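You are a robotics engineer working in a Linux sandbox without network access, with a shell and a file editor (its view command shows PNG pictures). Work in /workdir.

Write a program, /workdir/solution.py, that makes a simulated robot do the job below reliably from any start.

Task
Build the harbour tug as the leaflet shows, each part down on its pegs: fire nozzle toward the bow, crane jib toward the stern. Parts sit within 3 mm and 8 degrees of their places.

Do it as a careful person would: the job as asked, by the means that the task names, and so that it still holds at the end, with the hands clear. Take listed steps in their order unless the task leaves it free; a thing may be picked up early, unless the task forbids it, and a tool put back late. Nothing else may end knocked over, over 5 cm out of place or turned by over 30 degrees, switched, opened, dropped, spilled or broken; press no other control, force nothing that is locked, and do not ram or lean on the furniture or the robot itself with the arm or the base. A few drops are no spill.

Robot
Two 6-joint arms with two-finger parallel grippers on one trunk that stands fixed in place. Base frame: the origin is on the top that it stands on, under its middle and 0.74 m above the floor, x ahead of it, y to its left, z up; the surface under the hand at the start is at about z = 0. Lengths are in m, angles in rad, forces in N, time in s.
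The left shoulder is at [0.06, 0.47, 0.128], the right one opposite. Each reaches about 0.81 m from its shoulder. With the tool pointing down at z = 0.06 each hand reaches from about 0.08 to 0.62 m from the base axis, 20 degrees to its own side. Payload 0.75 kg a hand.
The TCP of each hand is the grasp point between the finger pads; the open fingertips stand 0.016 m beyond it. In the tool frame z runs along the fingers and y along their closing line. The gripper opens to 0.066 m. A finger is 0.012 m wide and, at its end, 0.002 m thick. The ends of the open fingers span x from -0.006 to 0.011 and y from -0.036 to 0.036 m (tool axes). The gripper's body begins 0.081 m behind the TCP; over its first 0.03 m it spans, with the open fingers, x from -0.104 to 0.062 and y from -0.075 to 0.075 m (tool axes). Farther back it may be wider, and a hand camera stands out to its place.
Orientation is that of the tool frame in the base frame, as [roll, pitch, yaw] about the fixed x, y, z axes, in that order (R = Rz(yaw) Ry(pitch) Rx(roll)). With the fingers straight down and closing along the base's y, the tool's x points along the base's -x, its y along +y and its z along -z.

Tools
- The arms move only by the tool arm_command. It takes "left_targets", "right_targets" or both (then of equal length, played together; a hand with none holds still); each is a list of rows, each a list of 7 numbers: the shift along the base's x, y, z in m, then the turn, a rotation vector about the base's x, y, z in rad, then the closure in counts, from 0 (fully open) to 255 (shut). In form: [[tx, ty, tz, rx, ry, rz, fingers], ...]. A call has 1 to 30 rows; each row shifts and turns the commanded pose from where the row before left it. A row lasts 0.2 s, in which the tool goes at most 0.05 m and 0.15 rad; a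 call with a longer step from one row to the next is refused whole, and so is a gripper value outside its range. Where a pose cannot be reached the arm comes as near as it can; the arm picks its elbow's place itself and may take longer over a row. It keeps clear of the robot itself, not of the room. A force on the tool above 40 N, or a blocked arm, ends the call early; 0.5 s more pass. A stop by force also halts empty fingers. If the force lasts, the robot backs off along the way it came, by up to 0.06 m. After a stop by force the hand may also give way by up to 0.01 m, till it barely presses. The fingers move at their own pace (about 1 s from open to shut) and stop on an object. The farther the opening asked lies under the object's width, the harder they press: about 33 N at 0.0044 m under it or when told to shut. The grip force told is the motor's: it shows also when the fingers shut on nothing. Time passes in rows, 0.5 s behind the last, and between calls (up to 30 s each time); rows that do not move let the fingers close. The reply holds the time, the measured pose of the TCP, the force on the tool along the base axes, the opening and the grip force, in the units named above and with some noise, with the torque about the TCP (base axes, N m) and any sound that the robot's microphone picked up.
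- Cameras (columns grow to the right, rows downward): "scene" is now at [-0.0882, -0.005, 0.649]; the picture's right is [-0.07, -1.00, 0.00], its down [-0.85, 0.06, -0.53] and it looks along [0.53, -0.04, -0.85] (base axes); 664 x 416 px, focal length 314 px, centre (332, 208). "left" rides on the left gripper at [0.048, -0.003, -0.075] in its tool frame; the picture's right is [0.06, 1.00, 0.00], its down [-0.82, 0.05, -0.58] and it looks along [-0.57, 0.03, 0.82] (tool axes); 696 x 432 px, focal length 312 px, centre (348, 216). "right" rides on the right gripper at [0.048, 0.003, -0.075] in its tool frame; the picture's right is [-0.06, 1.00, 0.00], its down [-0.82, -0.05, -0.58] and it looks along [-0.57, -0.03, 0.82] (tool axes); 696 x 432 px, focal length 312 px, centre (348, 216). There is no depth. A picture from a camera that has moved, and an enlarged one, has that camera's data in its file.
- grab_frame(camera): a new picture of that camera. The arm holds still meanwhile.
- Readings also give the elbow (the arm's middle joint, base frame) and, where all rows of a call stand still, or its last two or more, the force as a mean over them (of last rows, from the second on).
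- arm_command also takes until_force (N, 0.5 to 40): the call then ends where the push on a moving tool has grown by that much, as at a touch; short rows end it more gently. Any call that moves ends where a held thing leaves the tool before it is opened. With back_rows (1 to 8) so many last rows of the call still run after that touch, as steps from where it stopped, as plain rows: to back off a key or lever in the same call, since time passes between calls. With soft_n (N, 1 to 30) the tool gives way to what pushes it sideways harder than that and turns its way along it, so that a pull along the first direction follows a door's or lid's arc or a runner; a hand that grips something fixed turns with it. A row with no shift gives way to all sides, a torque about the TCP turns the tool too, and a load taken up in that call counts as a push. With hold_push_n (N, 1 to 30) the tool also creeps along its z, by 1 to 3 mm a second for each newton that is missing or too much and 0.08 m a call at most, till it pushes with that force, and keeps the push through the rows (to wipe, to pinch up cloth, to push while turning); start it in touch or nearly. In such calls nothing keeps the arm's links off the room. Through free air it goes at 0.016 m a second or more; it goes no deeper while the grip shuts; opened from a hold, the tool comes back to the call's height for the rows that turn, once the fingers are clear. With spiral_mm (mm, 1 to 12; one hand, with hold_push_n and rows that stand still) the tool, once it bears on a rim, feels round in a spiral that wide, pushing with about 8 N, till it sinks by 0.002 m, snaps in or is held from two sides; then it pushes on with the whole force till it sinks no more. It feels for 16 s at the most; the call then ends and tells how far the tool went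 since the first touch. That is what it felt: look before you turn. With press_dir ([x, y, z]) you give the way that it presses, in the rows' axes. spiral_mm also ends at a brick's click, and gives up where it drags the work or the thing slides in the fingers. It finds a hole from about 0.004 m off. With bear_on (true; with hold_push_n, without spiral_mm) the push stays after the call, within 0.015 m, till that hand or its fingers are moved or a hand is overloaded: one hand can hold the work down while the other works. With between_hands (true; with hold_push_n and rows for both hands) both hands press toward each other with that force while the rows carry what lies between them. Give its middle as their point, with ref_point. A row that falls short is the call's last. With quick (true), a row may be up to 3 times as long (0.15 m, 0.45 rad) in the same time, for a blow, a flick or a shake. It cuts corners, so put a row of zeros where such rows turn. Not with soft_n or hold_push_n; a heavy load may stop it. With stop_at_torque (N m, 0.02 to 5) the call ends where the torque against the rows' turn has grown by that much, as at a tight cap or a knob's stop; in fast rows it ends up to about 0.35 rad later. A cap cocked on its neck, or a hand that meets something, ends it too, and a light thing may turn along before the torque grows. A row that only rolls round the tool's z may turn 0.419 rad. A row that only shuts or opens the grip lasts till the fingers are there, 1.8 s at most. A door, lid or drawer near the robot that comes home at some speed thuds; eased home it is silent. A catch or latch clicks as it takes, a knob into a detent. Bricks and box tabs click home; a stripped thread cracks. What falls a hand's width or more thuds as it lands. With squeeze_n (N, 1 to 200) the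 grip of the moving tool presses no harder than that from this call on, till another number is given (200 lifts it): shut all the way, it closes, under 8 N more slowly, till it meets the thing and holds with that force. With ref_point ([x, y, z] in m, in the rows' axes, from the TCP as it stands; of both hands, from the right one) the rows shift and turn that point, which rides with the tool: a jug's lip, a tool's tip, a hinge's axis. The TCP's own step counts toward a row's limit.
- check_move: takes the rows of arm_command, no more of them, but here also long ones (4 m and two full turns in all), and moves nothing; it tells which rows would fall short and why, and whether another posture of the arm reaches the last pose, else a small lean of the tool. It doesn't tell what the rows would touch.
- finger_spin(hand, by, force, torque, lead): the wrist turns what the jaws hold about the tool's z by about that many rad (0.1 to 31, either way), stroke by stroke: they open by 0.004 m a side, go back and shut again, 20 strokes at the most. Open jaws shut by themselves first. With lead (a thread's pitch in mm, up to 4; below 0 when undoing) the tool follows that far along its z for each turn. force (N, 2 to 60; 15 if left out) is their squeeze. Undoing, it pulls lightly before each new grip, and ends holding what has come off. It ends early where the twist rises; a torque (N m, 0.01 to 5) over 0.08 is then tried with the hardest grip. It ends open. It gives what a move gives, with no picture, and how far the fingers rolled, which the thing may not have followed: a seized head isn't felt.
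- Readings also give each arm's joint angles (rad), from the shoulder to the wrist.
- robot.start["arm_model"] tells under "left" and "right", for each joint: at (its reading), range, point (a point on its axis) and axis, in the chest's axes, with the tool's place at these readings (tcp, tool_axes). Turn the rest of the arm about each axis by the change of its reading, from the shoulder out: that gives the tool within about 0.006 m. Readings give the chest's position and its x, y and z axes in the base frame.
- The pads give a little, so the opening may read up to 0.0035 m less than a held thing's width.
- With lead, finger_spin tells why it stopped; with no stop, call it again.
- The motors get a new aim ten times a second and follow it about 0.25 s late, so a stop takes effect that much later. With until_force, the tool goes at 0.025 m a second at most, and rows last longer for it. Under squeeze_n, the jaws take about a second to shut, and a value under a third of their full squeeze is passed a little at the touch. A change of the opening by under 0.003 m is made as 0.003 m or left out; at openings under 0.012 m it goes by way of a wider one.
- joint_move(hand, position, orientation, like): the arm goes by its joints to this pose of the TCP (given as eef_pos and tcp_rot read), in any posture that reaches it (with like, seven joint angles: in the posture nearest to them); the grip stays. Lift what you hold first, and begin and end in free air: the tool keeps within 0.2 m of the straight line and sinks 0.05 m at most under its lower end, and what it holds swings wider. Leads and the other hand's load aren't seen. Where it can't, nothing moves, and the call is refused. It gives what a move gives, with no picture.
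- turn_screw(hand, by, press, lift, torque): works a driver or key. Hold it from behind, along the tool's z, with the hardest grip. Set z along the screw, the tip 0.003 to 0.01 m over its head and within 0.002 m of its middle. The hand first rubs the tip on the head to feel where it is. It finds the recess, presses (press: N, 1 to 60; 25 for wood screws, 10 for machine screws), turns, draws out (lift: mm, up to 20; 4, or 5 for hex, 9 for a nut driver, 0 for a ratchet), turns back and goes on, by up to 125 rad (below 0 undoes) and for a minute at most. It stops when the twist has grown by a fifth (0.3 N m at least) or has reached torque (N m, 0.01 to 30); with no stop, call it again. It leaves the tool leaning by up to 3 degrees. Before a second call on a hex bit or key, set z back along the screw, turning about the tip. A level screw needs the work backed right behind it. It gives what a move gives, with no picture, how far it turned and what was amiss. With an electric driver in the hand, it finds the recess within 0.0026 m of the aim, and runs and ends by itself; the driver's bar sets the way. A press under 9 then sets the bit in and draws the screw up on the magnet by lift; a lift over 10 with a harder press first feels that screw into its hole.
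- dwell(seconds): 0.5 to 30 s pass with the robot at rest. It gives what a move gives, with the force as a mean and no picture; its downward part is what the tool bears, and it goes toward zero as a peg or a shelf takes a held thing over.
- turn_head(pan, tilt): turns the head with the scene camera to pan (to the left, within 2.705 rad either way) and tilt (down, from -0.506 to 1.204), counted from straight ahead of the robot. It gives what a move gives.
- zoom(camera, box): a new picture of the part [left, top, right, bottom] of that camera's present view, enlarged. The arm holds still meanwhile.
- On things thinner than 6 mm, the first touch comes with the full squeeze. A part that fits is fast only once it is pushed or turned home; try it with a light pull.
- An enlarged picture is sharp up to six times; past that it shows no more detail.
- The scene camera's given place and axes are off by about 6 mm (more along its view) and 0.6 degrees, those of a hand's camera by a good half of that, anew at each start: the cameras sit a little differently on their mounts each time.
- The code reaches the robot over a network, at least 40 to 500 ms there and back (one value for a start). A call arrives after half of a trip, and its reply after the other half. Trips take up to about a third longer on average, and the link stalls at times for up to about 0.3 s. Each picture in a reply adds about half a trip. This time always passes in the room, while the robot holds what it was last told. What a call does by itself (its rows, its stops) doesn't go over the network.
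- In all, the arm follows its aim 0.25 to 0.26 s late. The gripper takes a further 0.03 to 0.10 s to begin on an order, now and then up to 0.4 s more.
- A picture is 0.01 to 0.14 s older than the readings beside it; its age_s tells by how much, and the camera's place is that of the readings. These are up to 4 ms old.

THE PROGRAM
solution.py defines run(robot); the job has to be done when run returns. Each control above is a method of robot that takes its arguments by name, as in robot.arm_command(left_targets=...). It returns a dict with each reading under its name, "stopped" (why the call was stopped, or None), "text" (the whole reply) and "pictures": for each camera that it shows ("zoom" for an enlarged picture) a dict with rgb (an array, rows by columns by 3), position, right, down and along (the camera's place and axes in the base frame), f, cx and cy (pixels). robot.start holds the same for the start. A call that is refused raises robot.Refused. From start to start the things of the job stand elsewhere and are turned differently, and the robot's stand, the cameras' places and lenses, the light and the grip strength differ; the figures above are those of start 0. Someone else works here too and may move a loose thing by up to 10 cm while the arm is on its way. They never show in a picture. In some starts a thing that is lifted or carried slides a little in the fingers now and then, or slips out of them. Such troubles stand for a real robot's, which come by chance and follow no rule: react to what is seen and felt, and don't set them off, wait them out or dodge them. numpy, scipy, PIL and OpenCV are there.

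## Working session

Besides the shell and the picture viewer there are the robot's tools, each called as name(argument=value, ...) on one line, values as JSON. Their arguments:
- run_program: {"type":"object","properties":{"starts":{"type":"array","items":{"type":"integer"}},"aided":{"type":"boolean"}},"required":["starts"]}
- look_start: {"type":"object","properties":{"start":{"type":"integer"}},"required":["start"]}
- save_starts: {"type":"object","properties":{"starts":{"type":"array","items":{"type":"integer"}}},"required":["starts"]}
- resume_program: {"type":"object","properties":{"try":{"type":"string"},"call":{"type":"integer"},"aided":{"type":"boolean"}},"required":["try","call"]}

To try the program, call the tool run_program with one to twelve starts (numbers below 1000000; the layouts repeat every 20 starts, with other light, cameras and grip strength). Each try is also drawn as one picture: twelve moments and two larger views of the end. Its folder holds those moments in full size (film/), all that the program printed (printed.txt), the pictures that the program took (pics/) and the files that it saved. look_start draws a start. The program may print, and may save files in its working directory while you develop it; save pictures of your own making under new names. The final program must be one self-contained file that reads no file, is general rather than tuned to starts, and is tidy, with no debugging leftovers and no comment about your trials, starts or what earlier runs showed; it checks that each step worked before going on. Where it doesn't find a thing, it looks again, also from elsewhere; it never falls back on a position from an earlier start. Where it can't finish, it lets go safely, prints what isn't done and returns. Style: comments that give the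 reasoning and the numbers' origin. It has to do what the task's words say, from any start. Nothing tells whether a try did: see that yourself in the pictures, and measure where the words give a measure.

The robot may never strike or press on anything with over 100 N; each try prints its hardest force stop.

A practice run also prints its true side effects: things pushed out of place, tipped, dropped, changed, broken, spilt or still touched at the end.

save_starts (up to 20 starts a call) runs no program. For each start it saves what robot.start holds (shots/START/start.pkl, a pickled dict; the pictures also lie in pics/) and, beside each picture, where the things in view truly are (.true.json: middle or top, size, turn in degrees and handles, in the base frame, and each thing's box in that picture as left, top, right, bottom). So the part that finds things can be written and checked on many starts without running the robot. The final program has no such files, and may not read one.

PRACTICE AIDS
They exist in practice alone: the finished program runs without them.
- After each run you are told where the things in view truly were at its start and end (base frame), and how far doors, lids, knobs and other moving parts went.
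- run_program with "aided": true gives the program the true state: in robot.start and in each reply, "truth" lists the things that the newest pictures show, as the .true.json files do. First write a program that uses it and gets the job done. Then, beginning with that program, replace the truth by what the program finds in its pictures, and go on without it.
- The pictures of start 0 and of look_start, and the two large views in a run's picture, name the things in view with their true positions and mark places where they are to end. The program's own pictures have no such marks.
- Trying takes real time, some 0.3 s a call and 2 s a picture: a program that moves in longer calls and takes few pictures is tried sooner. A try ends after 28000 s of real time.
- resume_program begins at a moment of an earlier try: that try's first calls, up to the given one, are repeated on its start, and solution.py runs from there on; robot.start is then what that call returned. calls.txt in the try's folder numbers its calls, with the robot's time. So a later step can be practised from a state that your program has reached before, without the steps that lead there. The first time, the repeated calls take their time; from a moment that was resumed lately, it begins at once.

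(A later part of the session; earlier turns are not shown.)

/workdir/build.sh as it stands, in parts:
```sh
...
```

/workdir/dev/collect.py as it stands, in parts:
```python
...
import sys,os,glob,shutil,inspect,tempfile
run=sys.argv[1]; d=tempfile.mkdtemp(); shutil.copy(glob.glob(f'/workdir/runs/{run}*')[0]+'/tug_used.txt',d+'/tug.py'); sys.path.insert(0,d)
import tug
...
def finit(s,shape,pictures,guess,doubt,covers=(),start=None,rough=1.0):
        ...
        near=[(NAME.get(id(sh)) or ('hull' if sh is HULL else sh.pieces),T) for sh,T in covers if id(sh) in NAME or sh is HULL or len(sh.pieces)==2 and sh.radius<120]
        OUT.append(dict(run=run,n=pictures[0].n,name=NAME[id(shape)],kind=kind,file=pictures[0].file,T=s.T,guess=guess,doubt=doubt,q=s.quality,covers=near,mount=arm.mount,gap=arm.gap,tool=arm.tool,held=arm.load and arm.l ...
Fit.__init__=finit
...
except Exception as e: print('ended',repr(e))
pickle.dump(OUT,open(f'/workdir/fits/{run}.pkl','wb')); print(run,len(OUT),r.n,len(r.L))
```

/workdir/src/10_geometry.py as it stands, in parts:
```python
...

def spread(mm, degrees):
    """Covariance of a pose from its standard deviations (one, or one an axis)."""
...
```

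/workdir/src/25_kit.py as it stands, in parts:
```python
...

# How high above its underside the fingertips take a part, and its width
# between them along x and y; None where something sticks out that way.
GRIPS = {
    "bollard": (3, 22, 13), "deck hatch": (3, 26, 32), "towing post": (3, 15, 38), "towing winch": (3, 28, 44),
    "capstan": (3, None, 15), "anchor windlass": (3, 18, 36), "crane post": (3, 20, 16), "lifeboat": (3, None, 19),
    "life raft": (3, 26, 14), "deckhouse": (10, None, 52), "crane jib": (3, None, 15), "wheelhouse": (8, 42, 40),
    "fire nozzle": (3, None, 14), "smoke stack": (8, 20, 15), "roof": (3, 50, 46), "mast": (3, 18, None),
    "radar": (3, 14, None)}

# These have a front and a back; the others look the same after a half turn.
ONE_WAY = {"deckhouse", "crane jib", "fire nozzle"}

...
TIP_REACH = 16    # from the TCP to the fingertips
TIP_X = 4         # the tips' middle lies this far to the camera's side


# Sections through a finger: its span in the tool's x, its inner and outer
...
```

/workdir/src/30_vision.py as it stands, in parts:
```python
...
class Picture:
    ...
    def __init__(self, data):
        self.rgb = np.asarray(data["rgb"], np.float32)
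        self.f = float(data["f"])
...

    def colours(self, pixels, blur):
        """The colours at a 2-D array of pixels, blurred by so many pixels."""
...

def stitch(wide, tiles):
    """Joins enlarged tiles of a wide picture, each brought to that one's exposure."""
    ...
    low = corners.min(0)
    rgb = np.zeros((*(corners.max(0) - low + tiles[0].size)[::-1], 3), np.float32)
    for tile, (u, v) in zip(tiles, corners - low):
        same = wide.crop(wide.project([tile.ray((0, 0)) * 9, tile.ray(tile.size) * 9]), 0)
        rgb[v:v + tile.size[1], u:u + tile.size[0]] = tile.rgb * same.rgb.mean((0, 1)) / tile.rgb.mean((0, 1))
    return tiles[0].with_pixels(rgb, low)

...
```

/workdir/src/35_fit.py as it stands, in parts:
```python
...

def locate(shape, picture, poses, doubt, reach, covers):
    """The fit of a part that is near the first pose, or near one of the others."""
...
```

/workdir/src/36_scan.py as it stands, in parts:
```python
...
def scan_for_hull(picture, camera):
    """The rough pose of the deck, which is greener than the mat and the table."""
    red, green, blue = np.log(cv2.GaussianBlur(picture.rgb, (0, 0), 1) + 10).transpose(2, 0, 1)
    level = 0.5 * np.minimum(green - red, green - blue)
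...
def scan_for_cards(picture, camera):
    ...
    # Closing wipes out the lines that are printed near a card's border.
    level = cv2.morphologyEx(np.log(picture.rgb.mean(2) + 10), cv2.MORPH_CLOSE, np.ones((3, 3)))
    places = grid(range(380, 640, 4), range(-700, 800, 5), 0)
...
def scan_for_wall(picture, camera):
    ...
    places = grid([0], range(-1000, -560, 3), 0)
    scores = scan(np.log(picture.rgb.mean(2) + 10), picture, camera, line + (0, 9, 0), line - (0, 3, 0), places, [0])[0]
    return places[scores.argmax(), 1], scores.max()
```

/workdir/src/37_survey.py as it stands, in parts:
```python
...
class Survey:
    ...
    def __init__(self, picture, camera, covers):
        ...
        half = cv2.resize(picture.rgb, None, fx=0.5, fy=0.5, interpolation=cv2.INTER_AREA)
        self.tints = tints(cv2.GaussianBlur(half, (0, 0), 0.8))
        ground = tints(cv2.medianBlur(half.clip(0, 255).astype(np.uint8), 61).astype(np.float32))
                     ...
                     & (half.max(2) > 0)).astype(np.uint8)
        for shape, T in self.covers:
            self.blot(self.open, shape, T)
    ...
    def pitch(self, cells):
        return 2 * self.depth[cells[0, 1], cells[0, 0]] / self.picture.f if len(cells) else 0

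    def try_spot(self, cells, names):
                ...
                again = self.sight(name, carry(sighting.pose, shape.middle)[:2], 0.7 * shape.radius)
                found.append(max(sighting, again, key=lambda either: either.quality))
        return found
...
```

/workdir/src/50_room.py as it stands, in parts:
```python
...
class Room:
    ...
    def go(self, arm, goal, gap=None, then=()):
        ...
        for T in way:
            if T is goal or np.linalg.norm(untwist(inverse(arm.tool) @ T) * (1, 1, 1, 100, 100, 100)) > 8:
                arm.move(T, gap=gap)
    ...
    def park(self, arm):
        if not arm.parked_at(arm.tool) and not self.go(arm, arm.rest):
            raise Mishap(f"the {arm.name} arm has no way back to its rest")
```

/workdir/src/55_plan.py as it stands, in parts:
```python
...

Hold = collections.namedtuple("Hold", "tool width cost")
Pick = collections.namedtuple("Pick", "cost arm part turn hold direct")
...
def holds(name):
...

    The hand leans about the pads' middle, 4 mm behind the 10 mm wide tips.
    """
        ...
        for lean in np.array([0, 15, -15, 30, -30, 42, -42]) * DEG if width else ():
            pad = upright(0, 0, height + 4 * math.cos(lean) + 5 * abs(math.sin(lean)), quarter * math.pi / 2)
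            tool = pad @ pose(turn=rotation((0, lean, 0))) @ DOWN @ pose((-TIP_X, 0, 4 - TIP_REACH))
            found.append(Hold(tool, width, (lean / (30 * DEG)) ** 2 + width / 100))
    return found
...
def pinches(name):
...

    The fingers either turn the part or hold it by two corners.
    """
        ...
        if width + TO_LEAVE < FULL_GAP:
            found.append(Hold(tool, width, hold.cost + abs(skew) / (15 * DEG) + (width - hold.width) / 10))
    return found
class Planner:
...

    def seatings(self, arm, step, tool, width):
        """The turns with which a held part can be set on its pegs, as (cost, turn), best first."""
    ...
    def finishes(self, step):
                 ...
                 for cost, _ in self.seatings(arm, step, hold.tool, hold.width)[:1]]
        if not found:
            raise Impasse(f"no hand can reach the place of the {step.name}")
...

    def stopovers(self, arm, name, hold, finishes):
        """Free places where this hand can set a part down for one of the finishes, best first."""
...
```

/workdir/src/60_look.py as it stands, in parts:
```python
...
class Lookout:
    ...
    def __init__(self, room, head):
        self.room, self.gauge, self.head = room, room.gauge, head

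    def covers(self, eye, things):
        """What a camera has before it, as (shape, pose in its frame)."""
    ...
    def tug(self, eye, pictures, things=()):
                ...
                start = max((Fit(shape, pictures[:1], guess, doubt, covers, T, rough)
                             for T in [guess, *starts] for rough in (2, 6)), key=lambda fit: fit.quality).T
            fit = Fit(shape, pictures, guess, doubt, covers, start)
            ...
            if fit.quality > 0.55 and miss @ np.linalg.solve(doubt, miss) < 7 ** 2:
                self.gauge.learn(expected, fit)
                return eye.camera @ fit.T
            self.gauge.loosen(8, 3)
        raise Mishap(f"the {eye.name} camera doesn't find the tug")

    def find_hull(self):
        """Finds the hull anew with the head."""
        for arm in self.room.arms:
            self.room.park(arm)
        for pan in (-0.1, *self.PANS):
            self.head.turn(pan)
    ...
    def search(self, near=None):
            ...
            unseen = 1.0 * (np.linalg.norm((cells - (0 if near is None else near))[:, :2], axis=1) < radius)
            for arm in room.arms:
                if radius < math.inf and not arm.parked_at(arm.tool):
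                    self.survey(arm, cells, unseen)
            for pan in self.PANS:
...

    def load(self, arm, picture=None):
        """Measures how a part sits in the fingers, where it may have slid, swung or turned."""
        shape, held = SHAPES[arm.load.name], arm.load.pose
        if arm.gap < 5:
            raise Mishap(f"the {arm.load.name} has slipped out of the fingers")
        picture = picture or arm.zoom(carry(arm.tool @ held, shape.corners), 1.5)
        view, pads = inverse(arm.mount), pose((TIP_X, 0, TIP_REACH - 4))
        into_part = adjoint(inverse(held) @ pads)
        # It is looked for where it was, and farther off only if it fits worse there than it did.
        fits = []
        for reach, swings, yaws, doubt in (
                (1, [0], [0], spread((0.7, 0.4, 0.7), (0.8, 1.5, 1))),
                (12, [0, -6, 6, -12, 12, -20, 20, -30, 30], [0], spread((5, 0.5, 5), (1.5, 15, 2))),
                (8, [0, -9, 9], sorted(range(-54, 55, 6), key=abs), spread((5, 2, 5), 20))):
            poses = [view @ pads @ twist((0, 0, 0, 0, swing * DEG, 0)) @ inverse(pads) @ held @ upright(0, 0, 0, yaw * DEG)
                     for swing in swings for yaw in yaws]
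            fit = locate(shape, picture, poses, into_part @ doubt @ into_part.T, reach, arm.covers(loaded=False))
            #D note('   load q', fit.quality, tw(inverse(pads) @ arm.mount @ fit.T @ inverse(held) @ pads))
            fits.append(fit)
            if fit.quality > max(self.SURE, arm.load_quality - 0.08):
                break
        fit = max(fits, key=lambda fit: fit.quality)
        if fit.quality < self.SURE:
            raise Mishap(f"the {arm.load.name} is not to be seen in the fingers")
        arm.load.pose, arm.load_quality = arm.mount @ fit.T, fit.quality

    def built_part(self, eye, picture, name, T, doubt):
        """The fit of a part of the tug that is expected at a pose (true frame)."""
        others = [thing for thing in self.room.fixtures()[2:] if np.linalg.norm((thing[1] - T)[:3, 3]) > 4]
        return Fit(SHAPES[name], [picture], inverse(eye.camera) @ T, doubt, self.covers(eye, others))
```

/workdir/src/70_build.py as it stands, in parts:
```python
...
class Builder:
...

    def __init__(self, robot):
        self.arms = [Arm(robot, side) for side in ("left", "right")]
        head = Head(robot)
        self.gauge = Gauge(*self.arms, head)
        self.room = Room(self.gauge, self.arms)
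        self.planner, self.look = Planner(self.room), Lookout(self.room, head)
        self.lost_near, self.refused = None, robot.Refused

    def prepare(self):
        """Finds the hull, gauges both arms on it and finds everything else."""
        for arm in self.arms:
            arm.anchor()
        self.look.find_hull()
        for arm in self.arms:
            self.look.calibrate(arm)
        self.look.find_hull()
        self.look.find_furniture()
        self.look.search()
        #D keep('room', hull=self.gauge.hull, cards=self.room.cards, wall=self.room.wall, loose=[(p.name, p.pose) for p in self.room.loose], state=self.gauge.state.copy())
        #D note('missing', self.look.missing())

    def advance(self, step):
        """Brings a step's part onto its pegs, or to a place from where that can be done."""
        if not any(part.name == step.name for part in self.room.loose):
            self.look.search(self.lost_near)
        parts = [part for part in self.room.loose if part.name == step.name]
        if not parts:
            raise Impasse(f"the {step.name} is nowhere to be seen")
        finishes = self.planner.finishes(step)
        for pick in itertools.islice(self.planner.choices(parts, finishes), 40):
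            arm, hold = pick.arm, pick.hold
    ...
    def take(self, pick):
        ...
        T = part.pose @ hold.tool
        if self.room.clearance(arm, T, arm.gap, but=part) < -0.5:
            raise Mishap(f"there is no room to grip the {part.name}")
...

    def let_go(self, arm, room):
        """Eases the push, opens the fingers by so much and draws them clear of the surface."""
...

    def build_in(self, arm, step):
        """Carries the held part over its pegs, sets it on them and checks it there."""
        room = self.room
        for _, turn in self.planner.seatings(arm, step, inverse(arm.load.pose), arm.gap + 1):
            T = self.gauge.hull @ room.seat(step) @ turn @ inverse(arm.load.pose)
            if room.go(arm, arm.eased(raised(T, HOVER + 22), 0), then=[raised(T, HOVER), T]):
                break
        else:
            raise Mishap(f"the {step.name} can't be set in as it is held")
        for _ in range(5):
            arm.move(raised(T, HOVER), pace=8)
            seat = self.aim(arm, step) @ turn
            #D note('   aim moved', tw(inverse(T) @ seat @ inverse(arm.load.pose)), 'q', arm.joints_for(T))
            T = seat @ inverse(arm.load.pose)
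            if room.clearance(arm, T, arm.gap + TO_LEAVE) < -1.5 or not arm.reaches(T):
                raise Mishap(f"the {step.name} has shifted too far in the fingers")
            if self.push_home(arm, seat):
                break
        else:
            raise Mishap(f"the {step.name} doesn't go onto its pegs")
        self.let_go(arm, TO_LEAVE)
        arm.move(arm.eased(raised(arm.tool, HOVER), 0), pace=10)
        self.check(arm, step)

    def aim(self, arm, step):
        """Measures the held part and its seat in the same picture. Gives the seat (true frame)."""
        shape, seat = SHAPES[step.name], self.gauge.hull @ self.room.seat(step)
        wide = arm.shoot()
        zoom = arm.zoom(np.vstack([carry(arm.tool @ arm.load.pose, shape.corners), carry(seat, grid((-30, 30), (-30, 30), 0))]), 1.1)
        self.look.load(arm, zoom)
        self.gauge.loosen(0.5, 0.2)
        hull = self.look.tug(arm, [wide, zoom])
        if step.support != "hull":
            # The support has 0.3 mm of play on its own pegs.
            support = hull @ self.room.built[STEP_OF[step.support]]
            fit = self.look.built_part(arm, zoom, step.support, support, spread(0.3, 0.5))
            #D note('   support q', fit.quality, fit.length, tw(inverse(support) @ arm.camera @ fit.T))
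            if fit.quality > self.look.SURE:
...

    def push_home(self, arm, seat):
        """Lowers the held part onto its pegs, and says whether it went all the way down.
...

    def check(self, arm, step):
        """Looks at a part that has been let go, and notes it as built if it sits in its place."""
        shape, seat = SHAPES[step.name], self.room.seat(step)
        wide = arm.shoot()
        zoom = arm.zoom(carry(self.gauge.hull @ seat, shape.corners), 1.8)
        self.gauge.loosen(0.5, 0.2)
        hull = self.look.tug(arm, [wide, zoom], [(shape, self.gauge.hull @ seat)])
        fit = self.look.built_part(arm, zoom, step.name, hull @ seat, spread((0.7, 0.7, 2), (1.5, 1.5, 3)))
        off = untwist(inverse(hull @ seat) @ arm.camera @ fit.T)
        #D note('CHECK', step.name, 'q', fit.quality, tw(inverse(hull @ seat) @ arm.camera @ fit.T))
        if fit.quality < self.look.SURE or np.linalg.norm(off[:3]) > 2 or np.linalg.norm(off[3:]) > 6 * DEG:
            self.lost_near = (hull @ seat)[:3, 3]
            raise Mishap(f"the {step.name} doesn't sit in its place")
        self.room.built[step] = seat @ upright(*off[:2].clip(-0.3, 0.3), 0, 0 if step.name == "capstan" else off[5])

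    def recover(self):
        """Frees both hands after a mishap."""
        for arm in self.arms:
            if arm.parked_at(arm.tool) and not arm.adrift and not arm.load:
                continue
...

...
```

```bash
cd /workdir; cat dev/ed.py; cat /tmp/collect.log; cat > /tmp/e1.py <<'E'
from ed import *
f='src/30_vision.py'
sub(f,'self.rgb = np.asarray(data["rgb"], np.float32)','self.rgb = np.asarray(data["rgb"], np.uint8)')
between(f,'    def colours(self, pixels, blur):','def stitch(','''    def blurred(self, blur):
        blur = round(max(blur, 0.5) * 4) / 4
        if blur not in self._blurred:
            self._blurred[blur] = cv2.GaussianBlur(self.rgb.astype(np.float32), (0, 0), blur)
        return self._blurred[blur]

    def colours(self, pixels, blur):
        """The colours at a 2-D array of pixels, blurred by so many pixels."""
        return cv2.remap(self.blurred(blur), pixels.astype(np.float32), None,
                         cv2.INTER_LINEAR, borderMode=cv2.BORDER_REPLICATE)


''')
sub(f,'tiles[0].size)[::-1], 3), np.float32)','tiles[0].size)[::-1], 3), np.uint8)')
sub(f,'''        rgb[v:v + tile.size[1], u:u + tile.size[0]] = tile.rgb * same.rgb.mean((0, 1)) / tile.rgb.mean((0, 1))
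''','''        gain = same.rgb.mean((0, 1)) / tile.rgb.mean((0, 1))
        rgb[v:v + tile.size[1], u:u + tile.size[0]] = (tile.rgb * gain + 0.5).clip(max=255)
''')
sub(f,'''    image = cv2.resize(cv2.GaussianBlur(picture.rgb, (0, 0), 0.7 / shrink), None,
                       fx=shrink, fy=shrink, interpolation=cv2.INTER_AREA)
''','''    image = cv2.resize(picture.blurred(0.7 / shrink), None, fx=shrink, fy=shrink, interpolation=cv2.INTER_AREA)
''')
f='src/36_scan.py'
sub(f,'np.log(cv2.GaussianBlur(picture.rgb, (0, 0), 1) + 10)','np.log(picture.blurred(1) + 10)')
sub(f,'np.log(picture.rgb.mean(2) + 10), cv2.MORPH_CLOSE','np.log(picture.rgb.mean(2, np.float32) + 10), cv2.MORPH_CLOSE')
sub(f,'''    scores = scan(np.log(picture.rgb.mean(2) + 10), picture, camera, line + (0, 9, 0), line - (0, 3, 0), places, [0])[0]
''','''    level = np.log(picture.rgb.mean(2, np.float32) + 10)
    scores = scan(level, picture, camera, line + (0, 9, 0), line - (0, 3, 0), places, [0])[0]
''')
f='src/37_survey.py'
between(f,'        self.tints = tints(cv2.GaussianBlur(half','        for shape, T in self.covers:','''        self.tints = tints(cv2.GaussianBlur(half.astype(np.float32), (0, 0), 0.8))
        ground = tints(cv2.medianBlur(half, 61).astype(np.float32))
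        # At the mat's border, a pixel may be like the ground a little way off.
        # Shadows only darken, so a darker pixel must differ twice as much.
        odd = np.ones(half.shape[:2], bool)
        for shift in ((0, 0), (10, 0), (-10, 0), (0, 10), (0, -10)):
            step = (self.tints - np.roll(ground, shift, (0, 1))) / np.float32((0.1, 0.1, 0.15))
            step[..., 2] = np.maximum(step[..., 2], -step[..., 2] / 2)
            odd &= np.einsum("ijk,ijk->ij", step, step) > 1
        # The tiles that weren't taken are black.
        self.open = (half.max(2) > 0).astype(np.uint8)
        for v, row in enumerate(self.open):
            depth, places = self.meet(np.c_[np.arange(len(row)), np.full(len(row), v)], 10)
            row &= (depth > 0) & (depth < 1300) & np.all((places > TABLE[0]) & (places < TABLE[1]), 1)
''')
sub(f,'''        return 2 * self.depth[cells[0, 1], cells[0, 0]] / self.picture.f if len(cells) else 0''','''        """The size in mm of a half-size pixel at a spot."""
        return 2 * self.meet(cells[0], 10)[0] / self.picture.f if len(cells) else 0''')
E
./py /tmp/e1.py; grep -n "rgb" src/*.py | grep -v "^src/30"; cat dev/sv3.py
```

```text
import re
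def sub(f,a,b,n=1):
    s=open(f).read(); assert s.count(a)>=1,(f,a); assert n!=1 or s.count(a)==1,(f,a,s.count(a)); open(f,'w').write(s.replace(a,b))
def between(f,a,b,new):
    """replaces from the start of a up to (not including) b"""
    s=open(f).read(); i=s.index(a); j=s.index(b,i+len(a)) if b else len(s); open(f,'w').write(s[:i]+new+s[j:])
Traceback (most recent call last):
Traceback (most recent call last):
  File "/workdir/dev/collect.py", line 8, in <module>
    r=Replay(run,10**9,False)
  File "/workdir/dev/collect.py", line 8, in <module>
    r=Replay(run,10**9,False)
  File "/workdir/dev/replay.py", line 9, in __init__
    s.L=load_log(run); s.n=0; s.upto=upto; d=glob.glob(f'/workdir/runs/{run}*')[0]; s.dir=d
        ~~~~~~~~^^^^^
  File "/workdir/dev/replay.py", line 9, in __init__
    s.L=load_log(run); s.n=0; s.upto=upto; d=glob.glob(f'/workdir/runs/{run}*')[0]; s.dir=d
        ~~~~~~~~^^^^^
  File "/workdir/dev/fitmodel.py", line 98, in load_log
    run=glob.glob(f'/workdir/runs/{run}*')[0]
        ~~~~~~~~~~~~~~~~~~~~~~~~~~~~~~~~~~^^^
  File "/workdir/dev/fitmodel.py", line 98, in load_log
    run=glob.glob(f'/workdir/runs/{run}*')[0]
        ~~~~~~~~~~~~~~~~~~~~~~~~~~~~~~~~~~^^^
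IndexError: list index out of range
IndexError: list index out of range
Traceback (most recent call last):
  File "/workdir/dev/collect.py", line 8, in <module>
    r=Replay(run,10**9,False)
  File "/workdir/dev/replay.py", line 9, in __init__
    s.L=load_log(run); s.n=0; s.upto=upto; d=glob.glob(f'/workdir/runs/{run}*')[0]; s.dir=d
        ~~~~~~~~^^^^^
  File "/workdir/dev/fitmodel.py", line 98, in load_log
    run=glob.glob(f'/workdir/runs/{run}*')[0]
        ~~~~~~~~~~~~~~~~~~~~~~~~~~~~~~~~~~^^^
IndexError: list index out of range
Traceback (most recent call last):
  File "/workdir/dev/collect.py", line 8, in <module>
    r=Replay(run,10**9,False)
  File "/workdir/dev/replay.py", line 9, in __init__
    s.L=load_log(run); s.n=0; s.upto=upto; d=glob.glob(f'/workdir/runs/{run}*')[0]; s.dir=d
        ~~~~~~~~^^^^^
  File "/workdir/dev/fitmodel.py", line 98, in load_log
    run=glob.glob(f'/workdir/runs/{run}*')[0]
        ~~~~~~~~~~~~~~~~~~~~~~~~~~~~~~~~~~^^^
IndexError: list index out of range
Traceback (most recent call last):
  File "/workdir/dev/collect.py", line 8, in <module>
    r=Replay(run,10**9,False)
  File "/workdir/dev/replay.py", line 9, in __init__
    s.L=load_log(run); s.n=0; s.upto=upto; d=glob.glob(f'/workdir/runs/{run}*')[0]; s.dir=d
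        ~~~~~~~~^^^^^
  File "/workdir/dev/fitmodel.py", line 98, in load_log
    run=glob.glob(f'/workdir/runs/{run}*')[0]
        ~~~~~~~~~~~~~~~~~~~~~~~~~~~~~~~~~~^^^
IndexError: list index out of range
Traceback (most recent call last):
  File "/workdir/dev/collect.py", line 8, in <module>
    r=Replay(run,10**9,False)
  File "/workdir/dev/replay.py", line 9, in __init__
    s.L=load_log(run); s.n=0; s.upto=upto; d=glob.glob(f'/workdir/runs/{run}*')[0]; s.dir=d
        ~~~~~~~~^^^^^
  File "/workdir/dev/fitmodel.py", line 98, in load_log
    run=glob.glob(f'/workdir/runs/{run}*')[0]
        ~~~~~~~~~~~~~~~~~~~~~~~~~~~~~~~~~~^^^
IndexError: list index out of range
Traceback (most recent call last):
  File "/workdir/dev/collect.py", line 8, in <module>
    r=Replay(run,10**9,False)
  File "/workdir/dev/replay.py", line 9, in __init__
    s.L=load_log(run); s.n=0; s.upto=upto; d=glob.glob(f'/workdir/runs/{run}*')[0]; s.dir=d
        ~~~~~~~~^^^^^
  File "/workdir/dev/fitmodel.py", line 98, in load_log
    run=glob.glob(f'/workdir/runs/{run}*')[0]
        ~~~~~~~~~~~~~~~~~~~~~~~~~~~~~~~~~~^^^
IndexError: list index out of range
Traceback (most recent call last):
  File "/workdir/dev/collect.py", line 8, in <module>
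    r=Replay(run,10**9,False)
  File "/workdir/dev/replay.py", line 9, in __init__
    s.L=load_log(run); s.n=0; s.upto=upto; d=glob.glob(f'/workdir/runs/{run}*')[0]; s.dir=d
        ~~~~~~~~^^^^^
  File "/workdir/dev/fitmodel.py", line 98, in load_log
    run=glob.glob(f'/workdir/runs/{run}*')[0]
        ~~~~~~~~~~~~~~~~~~~~~~~~~~~~~~~~~~^^^
IndexError: list index out of range
src/35_fit.py:3:    image = cv2.resize(cv2.GaussianBlur(picture.rgb, (0, 0), 0.7 / shrink), None,
src/36_scan.py:25:    red, green, blue = np.log(cv2.GaussianBlur(picture.rgb, (0, 0), 1) + 10).transpose(2, 0, 1)
src/36_scan.py:36:    level = cv2.morphologyEx(np.log(picture.rgb.mean(2) + 10), cv2.MORPH_CLOSE, np.ones((3, 3)))
src/36_scan.py:51:    scores = scan(np.log(picture.rgb.mean(2) + 10), picture, camera, line + (0, 9, 0), line - (0, 3, 0), places, [0])[0]
src/37_survey.py:7:def tints(rgb):
src/37_survey.py:9:    top = rgb.max(-1) + 10.0
src/37_survey.py:10:    return np.stack([(rgb[..., 0] - rgb[..., 1]) / top, (rgb[..., 1] - rgb[..., 2]) / top, np.log(top)], -1)
src/37_survey.py:69:        half = cv2.resize(picture.rgb, None, fx=0.5, fy=0.5, interpolation=cv2.INTER_AREA)
import sys; sys.path[:0]=['/workdir','/workdir/dev']
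from sv import *
from collections import Counter
D=pickle.load(open('dev/survey.pkl','rb')); ims=[]
for st in map(int,sys.argv[1:]):
    d=D[st]; allf=[]
    for M,cam in d['views']:
        M.rgb=M.rgb.astype(np.float32); t0=time.time()
        S=Survey(M,cam,[(s,inverse(cam)@T) for s,T in [(HULL_BODY,d["hull"]),(ROBOT_BODY,np.eye(4))]+[(CARD,T) for T in d["cards"]]]); F=S.parts(list(SHAPES))
        allf+=[s for s in F if all(np.linalg.norm(s.pose[:2,3]-o.pose[:2,3])>10 for o in allf)]
        im=cv2.resize(M.rgb,S.odd.shape[::-1]); im[S.open==0]*=0.6; im[S.odd>0]=(255,0,255); ims.append(im.astype(np.uint8)[:480,:664])
        print(st,'time %.1f'%(time.time()-t0),'min q %.2f p %.2f'%(min(s.quality for s in F),min(s.paint for s in F)))
    need=Counter(n for n,_,_ in LEAFLET); got=Counter(s.name for s in allf); print('  missing',dict(need-got),'extra',dict(got-need))
    for n,W in d['truth']:
        m=[s for s in allf if s.name==n and np.linalg.norm(s.pose[:2,3]-W[:2,3])<5]
        if not m: print('   not found',n,W[:2,3])
        elif n!='capstan':
            e=wrap(yaw_of(m[0].pose)-yaw_of(W)) if n in ONE_WAY else wrap(2*(yaw_of(m[0].pose)-yaw_of(W)))/2
            if abs(e)>3*DEG: print('   yaw off',n,e/DEG)
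    d['found']=[(s.name,s.pose) for s in allf]
sheet(ims,3,'/tmp/a.png')Traceback (most recent call last):
  File "/tmp/e1.py", line 22, in <module>
    sub(f,'''    image = cv2.resize(cv2.GaussianBlur(picture.rgb, (0, 0), 0.7 / shrink), None,
    ~~~^^^^^^^^^^^^^^^^^^^^^^^^^^^^^^^^^^^^^^^^^^^^^^^^^^^^^^^^^^^^^^^^^^^^^^^^^^^^^^^^^^^^^^^
                           fx=shrink, fy=shrink, interpolation=cv2.INTER_AREA)
                           ^^^^^^^^^^^^^^^^^^^^^^^^^^^^^^^^^^^^^^^^^^^^^^^^^^^
    ''','''    image = cv2.resize(picture.blurred(0.7 / shrink), None, fx=shrink, fy=shrink, interpolation=cv2.INTER_AREA)
    ^^^^^^^^^^^^^^^^^^^^^^^^^^^^^^^^^^^^^^^^^^^^^^^^^^^^^^^^^^^^^^^^^^^^^^^^^^^^^^^^^^^^^^^^^^^^^^^^^^^^^^^^^^^^^^^^^^^^^^
    ''')
    ^^^^
  File "/tmp/ed.py", line 3, in sub
    s=open(f).read(); assert s.count(a)>=1,(f,a); assert n!=1 or s.count(a)==1,(f,a,s.count(a)); open(f,'w').write(s.replace(a,b))
                             ^^^^^^^^^^^^^
AssertionError: ('src/30_vision.py', '    image = cv2.resize(cv2.GaussianBlur(picture.rgb, (0, 0), 0.7 / shrink), None,\n                       fx=shrink, fy=shrink, interpolation=cv2.INTER_AREA)\n')
```

```bash
cd /workdir; sed -i 's/^run=sys.argv\[1\]/RUN=sys.argv[1]/; s/{run}/{RUN}/g; s/Replay(run,/Replay(RUN,/; s/run=run,/run=RUN,/; s/print(run,/print(RUN,/' dev/collect.py; (for s in 40 41 42 43 44 45 46 47; do echo 019_start$s; done | xargs -P2 -n1 ./py dev/collect.py > /tmp/collect.log 2>&1 &)
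./py - <<'E'
s=open('/tmp/e1.py').read()
i=s.index("sub(f,'''    image = cv2.resize")
open('/tmp/e1.py','w').write("from ed import *\nf='src/35_fit.py'\n"+s[i:])
E
./py /tmp/e1.py; sleep 20; cat /tmp/collect.log; grep -n "rgb" src/3[567]*.py
```

```text
src/36_scan.py:36:    level = cv2.morphologyEx(np.log(picture.rgb.mean(2, np.float32) + 10), cv2.MORPH_CLOSE, np.ones((3, 3)))
src/36_scan.py:51:    level = np.log(picture.rgb.mean(2, np.float32) + 10)
src/37_survey.py:7:def tints(rgb):
src/37_survey.py:9:    top = rgb.max(-1) + 10.0
src/37_survey.py:10:    return np.stack([(rgb[..., 0] - rgb[..., 1]) / top, (rgb[..., 1] - rgb[..., 2]) / top, np.log(top)], -1)
src/37_survey.py:69:        half = cv2.resize(picture.rgb, None, fx=0.5, fy=0.5, interpolation=cv2.INTER_AREA)
```

```bash
cd /workdir; cat > /tmp/e2.py <<'E'
from ed import *
f='src/10_geometry.py'
sub(f,'def spread(mm, degrees):','''def apart(A, B, mm, degrees):
    """Whether two poses differ by more than so much."""
    step = untwist(inverse(A) @ B)
    return np.linalg.norm(step[:3]) > mm or np.linalg.norm(step[3:]) > degrees * DEG


def spread(mm, degrees):''')
f='src/25_kit.py'
between(f,'# How high above its underside','# These have a front','''# How high above its underside the fingertips take a part, and its width
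# between them along x and y; None where something sticks out that way. They
# go low, so that a part can slide a good way before it leaves them.
GRIPS = {
    "bollard": (2, 22, 13), "deck hatch": (2, 26, 32), "towing post": (2, 15, 38), "towing winch": (2, 28, 44),
    "capstan": (2, None, 15), "anchor windlass": (2, 18, 36), "crane post": (14, 16, 13), "lifeboat": (3, None, 19),
    "life raft": (2, 26, 14), "deckhouse": (7, None, 52), "crane jib": (3, None, 15), "wheelhouse": (8, 42, 40),
    "fire nozzle": (2, None, 14), "smoke stack": (8, 20, 15), "roof": (2, 50, 46), "mast": (15, 13, None),
    "radar": (2, 14, None)}

''')
sub(f,'''TIP_X = 4         # the tips' middle lies this far to the camera's side
''','''TIP_X = 4         # the tips' middle lies this far to the camera's side
PADS = pose((TIP_X, 0, TIP_REACH - 4))    # the middle of the pads that grip
''')
f='src/35_fit.py'
between(f,'def locate(',None,'''def by_quality(fit):
    return fit.quality


def locate(shape, picture, poses, doubt, reach, covers):
    """The best fit of a part that is within a reach (mm) of one of these poses."""
    tried = slide(shape, picture, poses, reach, 0.45, covers)[:1 + len(poses) // 20]
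    return max((Fit(shape, [picture], poses[k], doubt, covers, start) for _, start, k in tried[:8]), key=by_quality)
''')
sub('src/37_survey.py','key=lambda either: either.quality','key=by_quality')
f='src/60_look.py'
sub(f,'for rough in (2, 6)), key=lambda fit: fit.quality).T','for rough in (2, 6)), key=by_quality).T')
sub(f,'''        self.room, self.gauge, self.head = room, room.gauge, head
''','''        self.room, self.gauge, self.head = room, room.gauge, head
        self.lost_hull = False
''')
sub(f,'''                self.gauge.learn(expected, fit)
''','''                self.gauge.learn(expected, fit)
                self.lost_hull = False
''')
sub(f,'''        raise Mishap(f"the {eye.name} camera doesn't find the tug")''','''        self.lost_hull = True
        raise Mishap(f"the {eye.name} camera doesn't find the tug")''')
between(f,'    def load(self',None,'''    def load(self, arm, picture=None):
        """Measures how a part sits in the fingers.

        It is looked for where it was. If it fits worse there than it did, it
        may have slid or swung between the pads, or else be held askew.
        """
        shape, held = SHAPES[arm.load.name], arm.load.pose
        view, covers, into_part = inverse(arm.mount), arm.covers(loaded=False), adjoint(inverse(held) @ PADS)
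        snug, swung, askew = (into_part @ doubt @ into_part.T for doubt in (
            spread((0.7, 0.4, 0.7), (0.8, 1.5, 1)), spread((8, 0.5, 8), (1.5, 10, 2)), spread(6, 10)))
        picture = picture or arm.zoom(carry(arm.tool @ held, shape.corners), 1.5)
        fit = locate(shape, picture, [view @ held], snug, 1, covers)
        #D note('   load q', fit.quality, tw(inverse(PADS) @ arm.mount @ fit.T @ inverse(held) @ PADS))
        sight = unit(PADS[:3, 3] - arm.mount[:3, 3])
        for swings, yaws, doubt in ((range(-70, 71, 5), [0], swung), ((0, -12, 12), range(-60, 61, 6), askew)):
            if fit.quality > max(self.SURE, arm.load_quality - 0.08):
                break
            poses = [view @ pose(depth * sight) @ PADS @ twist((0, 0, 0, 0, swing * DEG, 0)) @ inverse(PADS)
                     @ held @ upright(0, 0, 0, yaw * DEG)
                     for depth, swing, yaw in itertools.product((-5, 0, 5, 10, 15), swings, yaws)]
            rough = locate(shape, arm.shoot(), poses, doubt, 20, covers).T
            close = Fit(shape, [arm.zoom(carry(arm.camera @ rough, shape.corners), 1.5)], rough, doubt, covers)
            #D note('   load q', close.quality, tw(inverse(PADS) @ arm.mount @ close.T @ inverse(held) @ PADS))
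            fit = max(fit, close, key=by_quality)
        if fit.quality < self.SURE:
            raise Mishap(f"the {arm.load.name} is not to be seen in the fingers")
        arm.load.pose, arm.load_quality = arm.mount @ fit.T, fit.quality

    def seat(self, arm, step, pictures, things=()):
        """Where a step's part belongs (true frame), from a wide and a close picture."""
        self.gauge.loosen(0.5, 0.2)
        hull = self.tug(arm, pictures, things)
        if step.support != "hull":
            # The support has 0.3 mm of play on its own pegs.
            support = hull @ self.room.built[STEP_OF[step.support]]
            fit = self.built_part(arm, pictures[1], step.support, support, spread(0.3, 0.5), things)
            #D note('   support q', fit.quality, fit.length, tw(inverse(support) @ arm.camera @ fit.T))
            if fit.quality > self.SURE:
                return arm.camera @ fit.T @ pose(step.place)
        return hull @ self.room.seat(step)

    def built_part(self, eye, picture, name, T, doubt, things=()):
        """The fit of a part of the tug that is expected at a pose (true frame)."""
        others = [thing for thing in self.room.fixtures()[2:] if np.linalg.norm((thing[1] - T)[:3, 3]) > 4]
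        return Fit(SHAPES[name], [picture], inverse(eye.camera) @ T, doubt, self.covers(eye, [*others, *things]))
''')
f='src/55_plan.py'
sub(f,'''    The hand leans about the pads' middle, 4 mm behind the 10 mm wide tips.''','''    The hand leans about the pads' middle, 4 mm behind the 10 mm wide tips.''')
sub(f,'''            pad = upright(0, 0, height + 4 * math.cos(lean) + 5 * abs(math.sin(lean)), quarter * math.pi / 2)
            tool = pad @ pose(turn=rotation((0, lean, 0))) @ DOWN @ pose((-TIP_X, 0, 4 - TIP_REACH))
''','''            pads = upright(0, 0, height + 4 * math.cos(lean) + 5 * abs(math.sin(lean)), quarter * math.pi / 2)
            tool = pads @ pose(turn=rotation((0, lean, 0))) @ DOWN @ inverse(PADS)
''')
sub(f,'''Hold = collections.namedtuple("Hold", "tool width cost")''','''Hold = collections.namedtuple("Hold", "tool width cost skew", defaults=[0])''')
sub(f,'''            found.append(Hold(tool, width, hold.cost + abs(skew) / (15 * DEG) + (width - hold.width) / 10))''','''            found.append(Hold(tool, width, hold.cost + abs(skew) / (15 * DEG) + (width - hold.width) / 10, skew))''')
sub(f,'''    The fingers either turn the part or hold it by two corners.''','''    The fingers turn the part as they shut, or else hold it by two corners.''')
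between(f,'    def seatings(','        if not found:','''    def seatings(self, arm, step, tool, width, but=None):
        """The turns with which a held part can be set on its pegs, as (cost, turn), best first.

        The fingertips may come down to the deck: they are tried 2 mm higher.
        """
        seat = self.room.gauge.hull @ self.room.seat(step)
        found = [(self.cost(arm, [raised(seat @ turn @ tool, h) for h in (2, 15, HOVER)], width + TO_LEAVE - 2, but), turn)
                 for turn in turns(step.name)]
        return sorted((item for item in found if item[0] < math.inf), key=by_cost)

    def finishes(self, step, but=None):
        """The hands and holds with which a step can be done, as (cost, arm, hold), best first."""
        found = [(cost + hold.cost, arm, hold) for arm in self.room.arms for hold in holds(step.name)
                 for cost, _ in self.seatings(arm, step, hold.tool, hold.width, but)[:1]]
''')
between(f,'    def stopovers(',None,'''    def stopovers(self, arm, finishes):
        """Tool poses that set the held part on the table for one of the finishes, best first.

        A part that has swung far in the fingers is stood as upright as it can
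        be: beyond these leans, the hand's camera or its box meet the table.
        """
        shape, tool = SHAPES[arm.load.name], inverse(arm.load.pose)
        lean = math.atan2(tool[2, 0], -tool[2, 2])
        stance = pose(turn=rotation(tool[:3, 1] * (np.clip(lean, -48 * DEG, 38 * DEG) - lean)))
        stance = raised(stance, -carry(stance, shape.corners)[:, 2].min())
        hold, options = Hold(stance @ tool, arm.gap + 1, 0), []
        for spot in grid(range(90, 500, 30), range(-300, 301, 30), 0):
            if self.room.space_round(spot[None] + (0, 0, 8), np.zeros(1)) > 28:
                for place in (upright(*spot, yaw) for yaw in np.arange(12) * math.pi / 6):
                    strain = arm.strain(place @ hold.tool)
                    if strain < math.inf:
                        cost, other, after = min(((more + other.strain(place @ after.tool), other, after)
                                                  for more, other, after in finishes[:8]), key=by_cost)
                        options.append((strain + cost, place, other, after))
        # Tight places are kept for last, and so are those that need another stopover.
        kept = []
        for _, place, other, after in sorted(options, key=by_cost):
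            if len(kept) < 60 and self.room.space_round(carry(place, shape.cloud), np.zeros(len(shape.cloud))) > 20:
                T, later = place @ hold.tool, place @ after.tool
                cost = self.on_table(arm, T, hold)
                if cost < math.inf:
                    cost += min(10, self.on_table(other, later, after))
                    if cost < arm.strain(T) + min(9, other.strain(later)) + 0.1:
                        yield T
                    else:
                        kept.append((cost, T))
        yield from (T for _, T in sorted(kept, key=by_cost))
''')
f='src/70_build.py'
between(f,'    def __init__(self, robot):','        for pick in itertools.islice','''    def __init__(self, robot):
        self.arms = [Arm(robot, side) for side in ("left", "right")]
        head = Head(robot)
        self.gauge = Gauge(*self.arms, head)
        self.room = Room(self.gauge, self.arms)
        self.planner, self.look = Planner(self.room), Lookout(self.room, head)
        self.refused, self.upset, self.lost_near = robot.Refused, False, None

    def do(self, step):
        """Brings a step's part onto its pegs, by way of a stopover or two if need be."""
        for _ in range(3):
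            self.advance(step)
            if step in self.room.built:
                return
        raise Impasse(f"the {step.name} comes no nearer to its place")

    def advance(self, step):
        """Brings a step's part onto its pegs, or to a place from where that can be done."""
        if not any(part.name == step.name for part in self.room.loose):
            self.look.search(self.lost_near)
        parts = [part for part in self.room.loose if part.name == step.name]
        if not parts:
            raise Impasse(f"the {step.name} is nowhere to be seen")
        # Of two alike, one that sits badly on the tug comes first.
        parts = [part for part in parts if part.pose[2, 3] > DECK_HEIGHT / 2] or parts
        finishes = self.planner.finishes(step, but=parts[0])
''')
between(f,'        if self.room.clearance(arm, T, arm.gap, but=part)','    def let_go(','''        if self.room.clearance(arm, raised(T, 1), arm.gap, but=part) < -0.5:
            raise Mishap(f"there is no room to grip the {part.name}")
        arm.move(T @ pose((0, 0, -24)), pace=15)
        # Each move misses by 1 to 2 mm, and the next makes up for what is steady in that.
        for _ in range(4):
            arm.move(T, pace=10)
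            miss = np.linalg.norm((arm.tool - T)[:3, 3])
            #D note('   pick miss', (arm.tool - T)[:3, 3])
            if miss < 2.5:
                break
        if miss > 4:
            raise Mishap(f"the {arm.name} hand doesn't get down to the {part.name}")
        arm.grip(0)
        #D note('   grip gap', arm.gap, 'of', hold.width, tw(inverse(T) @ arm.tool))
        # The pads give by up to 3.5 mm.
        if not (8 if hold.skew else hold.width - 4.5) < arm.gap < hold.width + 1:
            raise Mishap(f"the fingers haven't got the {part.name} by its sides")
        # The fingers centre and square the part; along them it stays where it stood.
        held = inverse(hold.tool) @ upright(0, 0, 0, hold.skew)
        held[[0, 2], 3] = (inverse(arm.tool) @ part.pose)[[0, 2], 3]
        self.room.loose.remove(part)
        arm.load, arm.load_quality = Part(part.name, held), 0.7
        arm.move(raised(T, 25), pace=8)
        self.look.load(arm)

    def set_down(self, arm, finishes):
        """Stands the held part on the table, where a hand can take it to build it in."""
        name = arm.load.name
        for _ in range(3):
            for T in itertools.islice(self.planner.stopovers(arm, finishes), 20):
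                if self.room.go(arm, raised(T, 40), then=[T]):
                    break
            else:
                raise Impasse(f"there is no free place for the {name}")
            #D note('SET DOWN', name, tw(T @ arm.load.pose))
            planned = arm.load.pose
            # A part that can't be made out is set down as it was last seen.
            with contextlib.suppress(Mishap):
                self.look.load(arm)
            if not apart(planned, arm.load.pose, 8, 6):
                break
        T = raised(T, -carry(T @ arm.load.pose, SHAPES[name].corners)[:, 2].min())
        arm.move(raised(T, 8), pace=10)
        # The table's height is known to 3 mm, and the arm is soft.
        arm.move(raised(T, -3), pace=2.5, touch=True)
        place = arm.tool @ arm.load.pose
        #D note('   down at', tw(place))
        self.room.loose.append(Part(name, upright(*place[:2, 3], 0, yaw_of(place))))
        self.let_go(arm, TO_TAKE)
        arm.move(arm.eased(arm.tool @ LOOK, 0), pace=15)

''')
between(f,'    def build_in(','    def push_home(','''    def build_in(self, arm, step):
        """Carries the held part over its pegs, sets it on them and checks it there."""
        T, turn = self.carry_over(arm, step)
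        # The last tries feel about, as the pegs are hidden under the part.
        for nudge in ((0, 0), (0, 0), (0, 1.2), (0, -1.2), (1.2, 0), (-1.2, 0)):
            arm.move(raised(T, HOVER), pace=8)
            seat = self.aim(arm, step) @ turn
            #D note('   aim moved', tw(inverse(T) @ seat @ inverse(arm.load.pose)), 'q', arm.joints_for(T))
            planned, T = T, seat @ inverse(arm.load.pose)
            if (apart(planned, T, 8, 8) or not arm.reaches(T)
                    or self.room.clearance(arm, raised(T, 2), arm.gap + TO_LEAVE - 2) < -0.5):
                T, turn = self.carry_over(arm, step)
            elif self.push_home(arm, seat @ pose((*nudge, 0))):
                break
        else:
            raise Mishap(f"the {step.name} doesn't go onto its pegs")
        self.let_go(arm, TO_LEAVE)
        arm.move(arm.eased(raised(arm.tool, HOVER), 0), pace=10)
        self.check(arm, step)

    def carry_over(self, arm, step):
        """Brings the held part above its pegs. Gives the tool's pose at the seat, and the part's turn."""
        for _, turn in self.planner.seatings(arm, step, inverse(arm.load.pose), arm.gap + 1):
            T = self.gauge.hull @ self.room.seat(step) @ turn @ inverse(arm.load.pose)
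            if self.room.go(arm, arm.eased(raised(T, HOVER + 22), 0), then=[raised(T, HOVER), T]):
                return T, turn
        raise Mishap(f"the {step.name} can't be set in as it is held")

    def aim(self, arm, step):
        """Measures the held part and its seat in the same picture. Gives the seat (true frame)."""
        round_seat = carry(self.gauge.hull @ self.room.seat(step), grid((-30, 30), (-30, 30), 0))
        wide = arm.shoot()
        zoom = arm.zoom(np.vstack([carry(arm.tool @ arm.load.pose, SHAPES[step.name].corners), round_seat]), 1.1)
        self.look.load(arm, zoom)
        return self.look.seat(arm, step, [wide, zoom])

''')
between(f,'    def check(',None,'''    def check(self, arm, step):
        """Looks at a part that has been let go, and notes it as built if it sits in its place."""
        shape, seat = SHAPES[step.name], self.gauge.hull @ self.room.seat(step)
        # Until that is seen, it counts as a loose part, which would be set in anew.
        part = Part(step.name, seat)
        self.room.loose.append(part)
        pictures = [arm.shoot(), arm.zoom(carry(seat, shape.corners), 1.8)]
        seat = self.look.seat(arm, step, pictures, [(shape, seat)])
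        fit = self.look.built_part(arm, pictures[1], step.name, seat, spread((0.5, 0.5, 1.5), (1.5, 1.5, 3)))
        off = inverse(seat) @ arm.camera @ fit.T
        #D note('CHECK', step.name, 'q', fit.quality, tw(off))
        # The task allows 3 mm and 8 degrees.
        if fit.quality < self.look.SURE or apart(off, np.eye(4), 2.5, 6):
            raise Mishap(f"the {step.name} doesn't sit in its place")
        self.room.loose.remove(part)
        yaw = 0 if step.name == "capstan" else yaw_of(off)
        self.room.built[step] = self.room.seat(step) @ upright(*off[:2, 3].clip(-0.3, 0.3), 0, yaw)

    def recover(self):
        """Frees both hands after a mishap."""
        for arm in self.arms:
            if arm.adrift or arm.load or not arm.parked_at(arm.tool):
                arm.grip(0 if arm.load else min(FULL_GAP, arm.gap + TO_TAKE))
                if arm.load and arm.gap < 5:
                    self.lost_near, arm.load = arm.tool[:3, 3], None
                    #D note('LOST near', self.lost_near)
                arm.move(arm.eased(raised(arm.tool, 35), 0), pace=8)
                if arm.adrift:
                    arm.anchor()
        if self.look.lost_hull:
            self.look.find_hull()
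        for arm in self.arms:
            if arm.load:
                step = next(step for step in LEAFLET if step not in self.room.built)
                self.set_down(arm, self.planner.finishes(step))

    def persist(self, action, *arguments):
        """Repeats an action till it goes through, tidying up after each mishap. Says whether it did."""
        impasses = 0
        for _ in range(self.TRIES):
            try:
                if self.upset:
                    self.recover()
                self.upset = False
                action(*arguments)
                return True
            except (Mishap, self.refused) as mishap:
                #D note('MISHAP', mishap)
                print(f"Setback: {mishap}.")
                self.upset, impasses = True, impasses + isinstance(mishap, Impasse)
                if impasses == 2:
                    break
        return False

    def build(self):
        """Gauges both arms on the hull, finds everything else and follows the leaflet."""
        look = self.look
        stages = [*[(arm.anchor,) for arm in self.arms], (look.find_hull,),
                  *[(look.calibrate, arm) for arm in self.arms],
                  (look.find_hull,), (look.find_furniture,), (look.search,),
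                  #D (lambda: keep('room', hull=self.gauge.hull, cards=self.room.cards, wall=self.room.wall, loose=[(p.name, p.pose) for p in self.room.loose], state=self.gauge.state.copy()) or note('missing', look.missing()),),
                  *[(self.do, step) for step in LEAFLET]]
        for stage in stages:
            if not self.persist(*stage):
                break
        look.lost_hull = False
        self.persist(self.room.park_both)


def run(robot):
    builder = Builder(robot)
    builder.build()
    left = [step.name for step in LEAFLET if step not in builder.room.built]
    print("Not built in: " + ", ".join(left) + "." if left else "The tug is built.")
''')
f='src/50_room.py'
sub(f,'''            raise Mishap(f"the {arm.name} arm has no way back to its rest")
''','''            raise Mishap(f"the {arm.name} arm has no way back to its rest")

    def park_both(self):
        for arm in self.arms:
            self.park(arm)
''')
sub(f,'''            if T is goal or np.linalg.norm(untwist(inverse(arm.tool) @ T) * (1, 1, 1, 100, 100, 100)) > 8:''','''            if T is goal or apart(arm.tool, T, 8, 4):''')
f='src/60_look.py'
sub(f,'''        for arm in self.room.arms:
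            self.room.park(arm)
''','''        self.room.park_both()
''',2)
sub(f,'''                    for arm in room.arms:
                        room.park(arm)
''','''                    room.park_both()
''')
E
./py /tmp/e2.py; cat /tmp/collect.log
```

```text
Setback: the crane post has shifted too far in the fingers.
Setback: the left arm was stopped: stopped in row 6 (left hand): the held thing left the tool; the commanded pose is now the measured one.
Setback: the mast is not to be seen in the fingers.
Setback: the mast is not to be seen in the fingers.
019_start41 134 1070 1071
Setback: the radar doesn't sit in its place.
Setback: the radar is nowhere to be seen.
Setback: the radar is nowhere to be seen.
019_start40 122 1532 1533
```

```bash
cd /workdir; ./build.sh; sed -i 's/M.rgb=M.rgb.astype(np.float32); t0/M.rgb=M.rgb.astype(np.uint8); M._blurred={}; t0/; s/im=cv2.resize(M.rgb,S.odd.shape\[::-1\]);/im=cv2.resize(M.rgb,S.odd.shape[::-1]).astype(np.float32);/' dev/sv3.py; /usr/bin/time -v ./py dev/sv3.py 0 1 2 2>&1 | grep -v "^\s" ; sleep 300; cat /tmp/collect.log | grep 019
```

```text
bash: line 159: /usr/bin/time: No such file or directory
019_start41 134 1070 1071
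019_start40 122 1532 1533
019_start43 111 835 836
019_start42 149 1453 1454
```

```bash
cd /workdir; ./py dev/sv3.py 0 1 2 2>&1 | tail -20; cat dev/models3.txt | grep -i "jib\|radar\|capstan\|lifeboat"; cat dev/fit4.py
```

```text
Traceback (most recent call last):
  File "/workdir/dev/sv3.py", line 6, in <module>
    d=D[st]; allf=[]
      ~^^^^
KeyError: 0
lifeboat: [block('grey',~30,~15,0,~10,2,0.6),loft('orange',[(~34,~11,4,9.5),(46,19,r,~16),(46,19,r,~18),(~32,~10,~4,23)])] @ r=~9
radar: [block('blue',~14,~16,0,~11,2,0.6),block('blue',6,38,~11.5,~16,1,0.5)]
from fitmodel import *
FS=Model(open('finger.txt').read(),env={'gap':65.9}).shape()
M=Model(open('hull2.txt').read().strip(),solid=False)
V=[v for v in pickle.load(open('views3.pkl','rb')) if v['tag'][0]=='hull' and v['q']>0.45]
for v in V: v['pics']=[loadpic(f) for f in v['files']]; v['covers']=[(FS,v['tool'])]; v['T0']=v['T']; v['cov']=spread(0.05,0.02)
M.p0=M.p.copy(); 
bundle(M,V,sigmas=(0.6,0.5,0.5,0.4,0.3,0.3,0.2,0.15),step=1.5,psig=5)
print(M.source(3).split('@')[1][:140]); open('hull3.txt','w').write(M.source(3))
sh=M.shape(); sheet([overlay(sh,V[i]['T'],V[i]['pics'][k],covers=V[i]['covers'],step=1.5) for i,k in [(5,0),(15,1),(1,1),(27,1)]],2,'/tmp/a.png')
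```

```bash
cd /workdir; ./py -c "
import pickle
from sv import *
print(list(pickle.load(open('dev/survey.pkl','rb'))))"; ./py dev/sv3.py $(./py -c "
import pickle
from sv import *
print(*list(pickle.load(open('dev/survey.pkl','rb')))[:4])") 2>&1 | tail -20
cat > dev/ov.py <<'E'
"""ov.py name [kinds]: overlays of stored close-up fits"""
from fitmodel import *
def fits(name=None):
    F=[f for p in sorted(glob.glob('/workdir/fits/*.pkl')) for f in pickle.load(open(p,'rb'))]
    return [f for f in F if name in (None,f['name'])]
def covers_of(f): return [(SHAPES[c] if isinstance(c,str) and c in SHAPES else HULL if c=='hull' else Shape(c),T) for c,T in f['covers']]
if __name__=='__main__':
    F=[f for f in fits(sys.argv[1]) if f['q']>0.5]; seen=set(); F=[f for f in F if not (f['file'] in seen or seen.add(f['file']))]
    F=sorted(F,key=lambda f:f['kind'])[::max(1,len(F)//12)][:12]
    print([(f['run'][-2:],f['n'],f['kind'],round(f['q'],2)) for f in F])
    sheet([overlay(SHAPES[f['name']],f['T'],loadpic(f['file']),size=400,covers=covers_of(f)) for f in F],4,'/tmp/a.png')
E
./py dev/ov.py "crane jib"
```

```text
[20, 25, 28, 33, 36, 38]
20 time 36.7 min q 0.68 p 0.58
20 time 35.4 min q 0.70 p 0.61
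  missing {} extra {}
25 time 63.4 min q 0.64 p 0.63
25 time 50.5 min q 0.62 p 0.59
  missing {} extra {}
28 time 64.2 min q 0.68 p 0.46
28 time 46.2 min q 0.67 p 0.53
  missing {} extra {}
33 time 35.6 min q 0.64 p 0.60
33 time 36.5 min q 0.62 p 0.61
  missing {} extra {}
[('40', 745, 'check', np.float64(0.6)), ('42', 1078, 'check', np.float64(0.62)), ('45', 659, 'check', np.float64(0.55)), ('40', 727, 'load', np.float64(0.63)), ('40', 739, 'load', np.float64(0.62)), ('41', 596, 'load', np.float64(0.65)), ('42', 1061, 'load', np.float64(0.66)), ('42', 1072, 'load', np.float64(0.62)), ('43', 573, 'load', np.float64(0.65)), ('45', 639, 'load', np.float64(0.6)), ('45', 653, 'load', np.float64(0.62)), ('46', 620, 'load', np.float64(0.63))]
```

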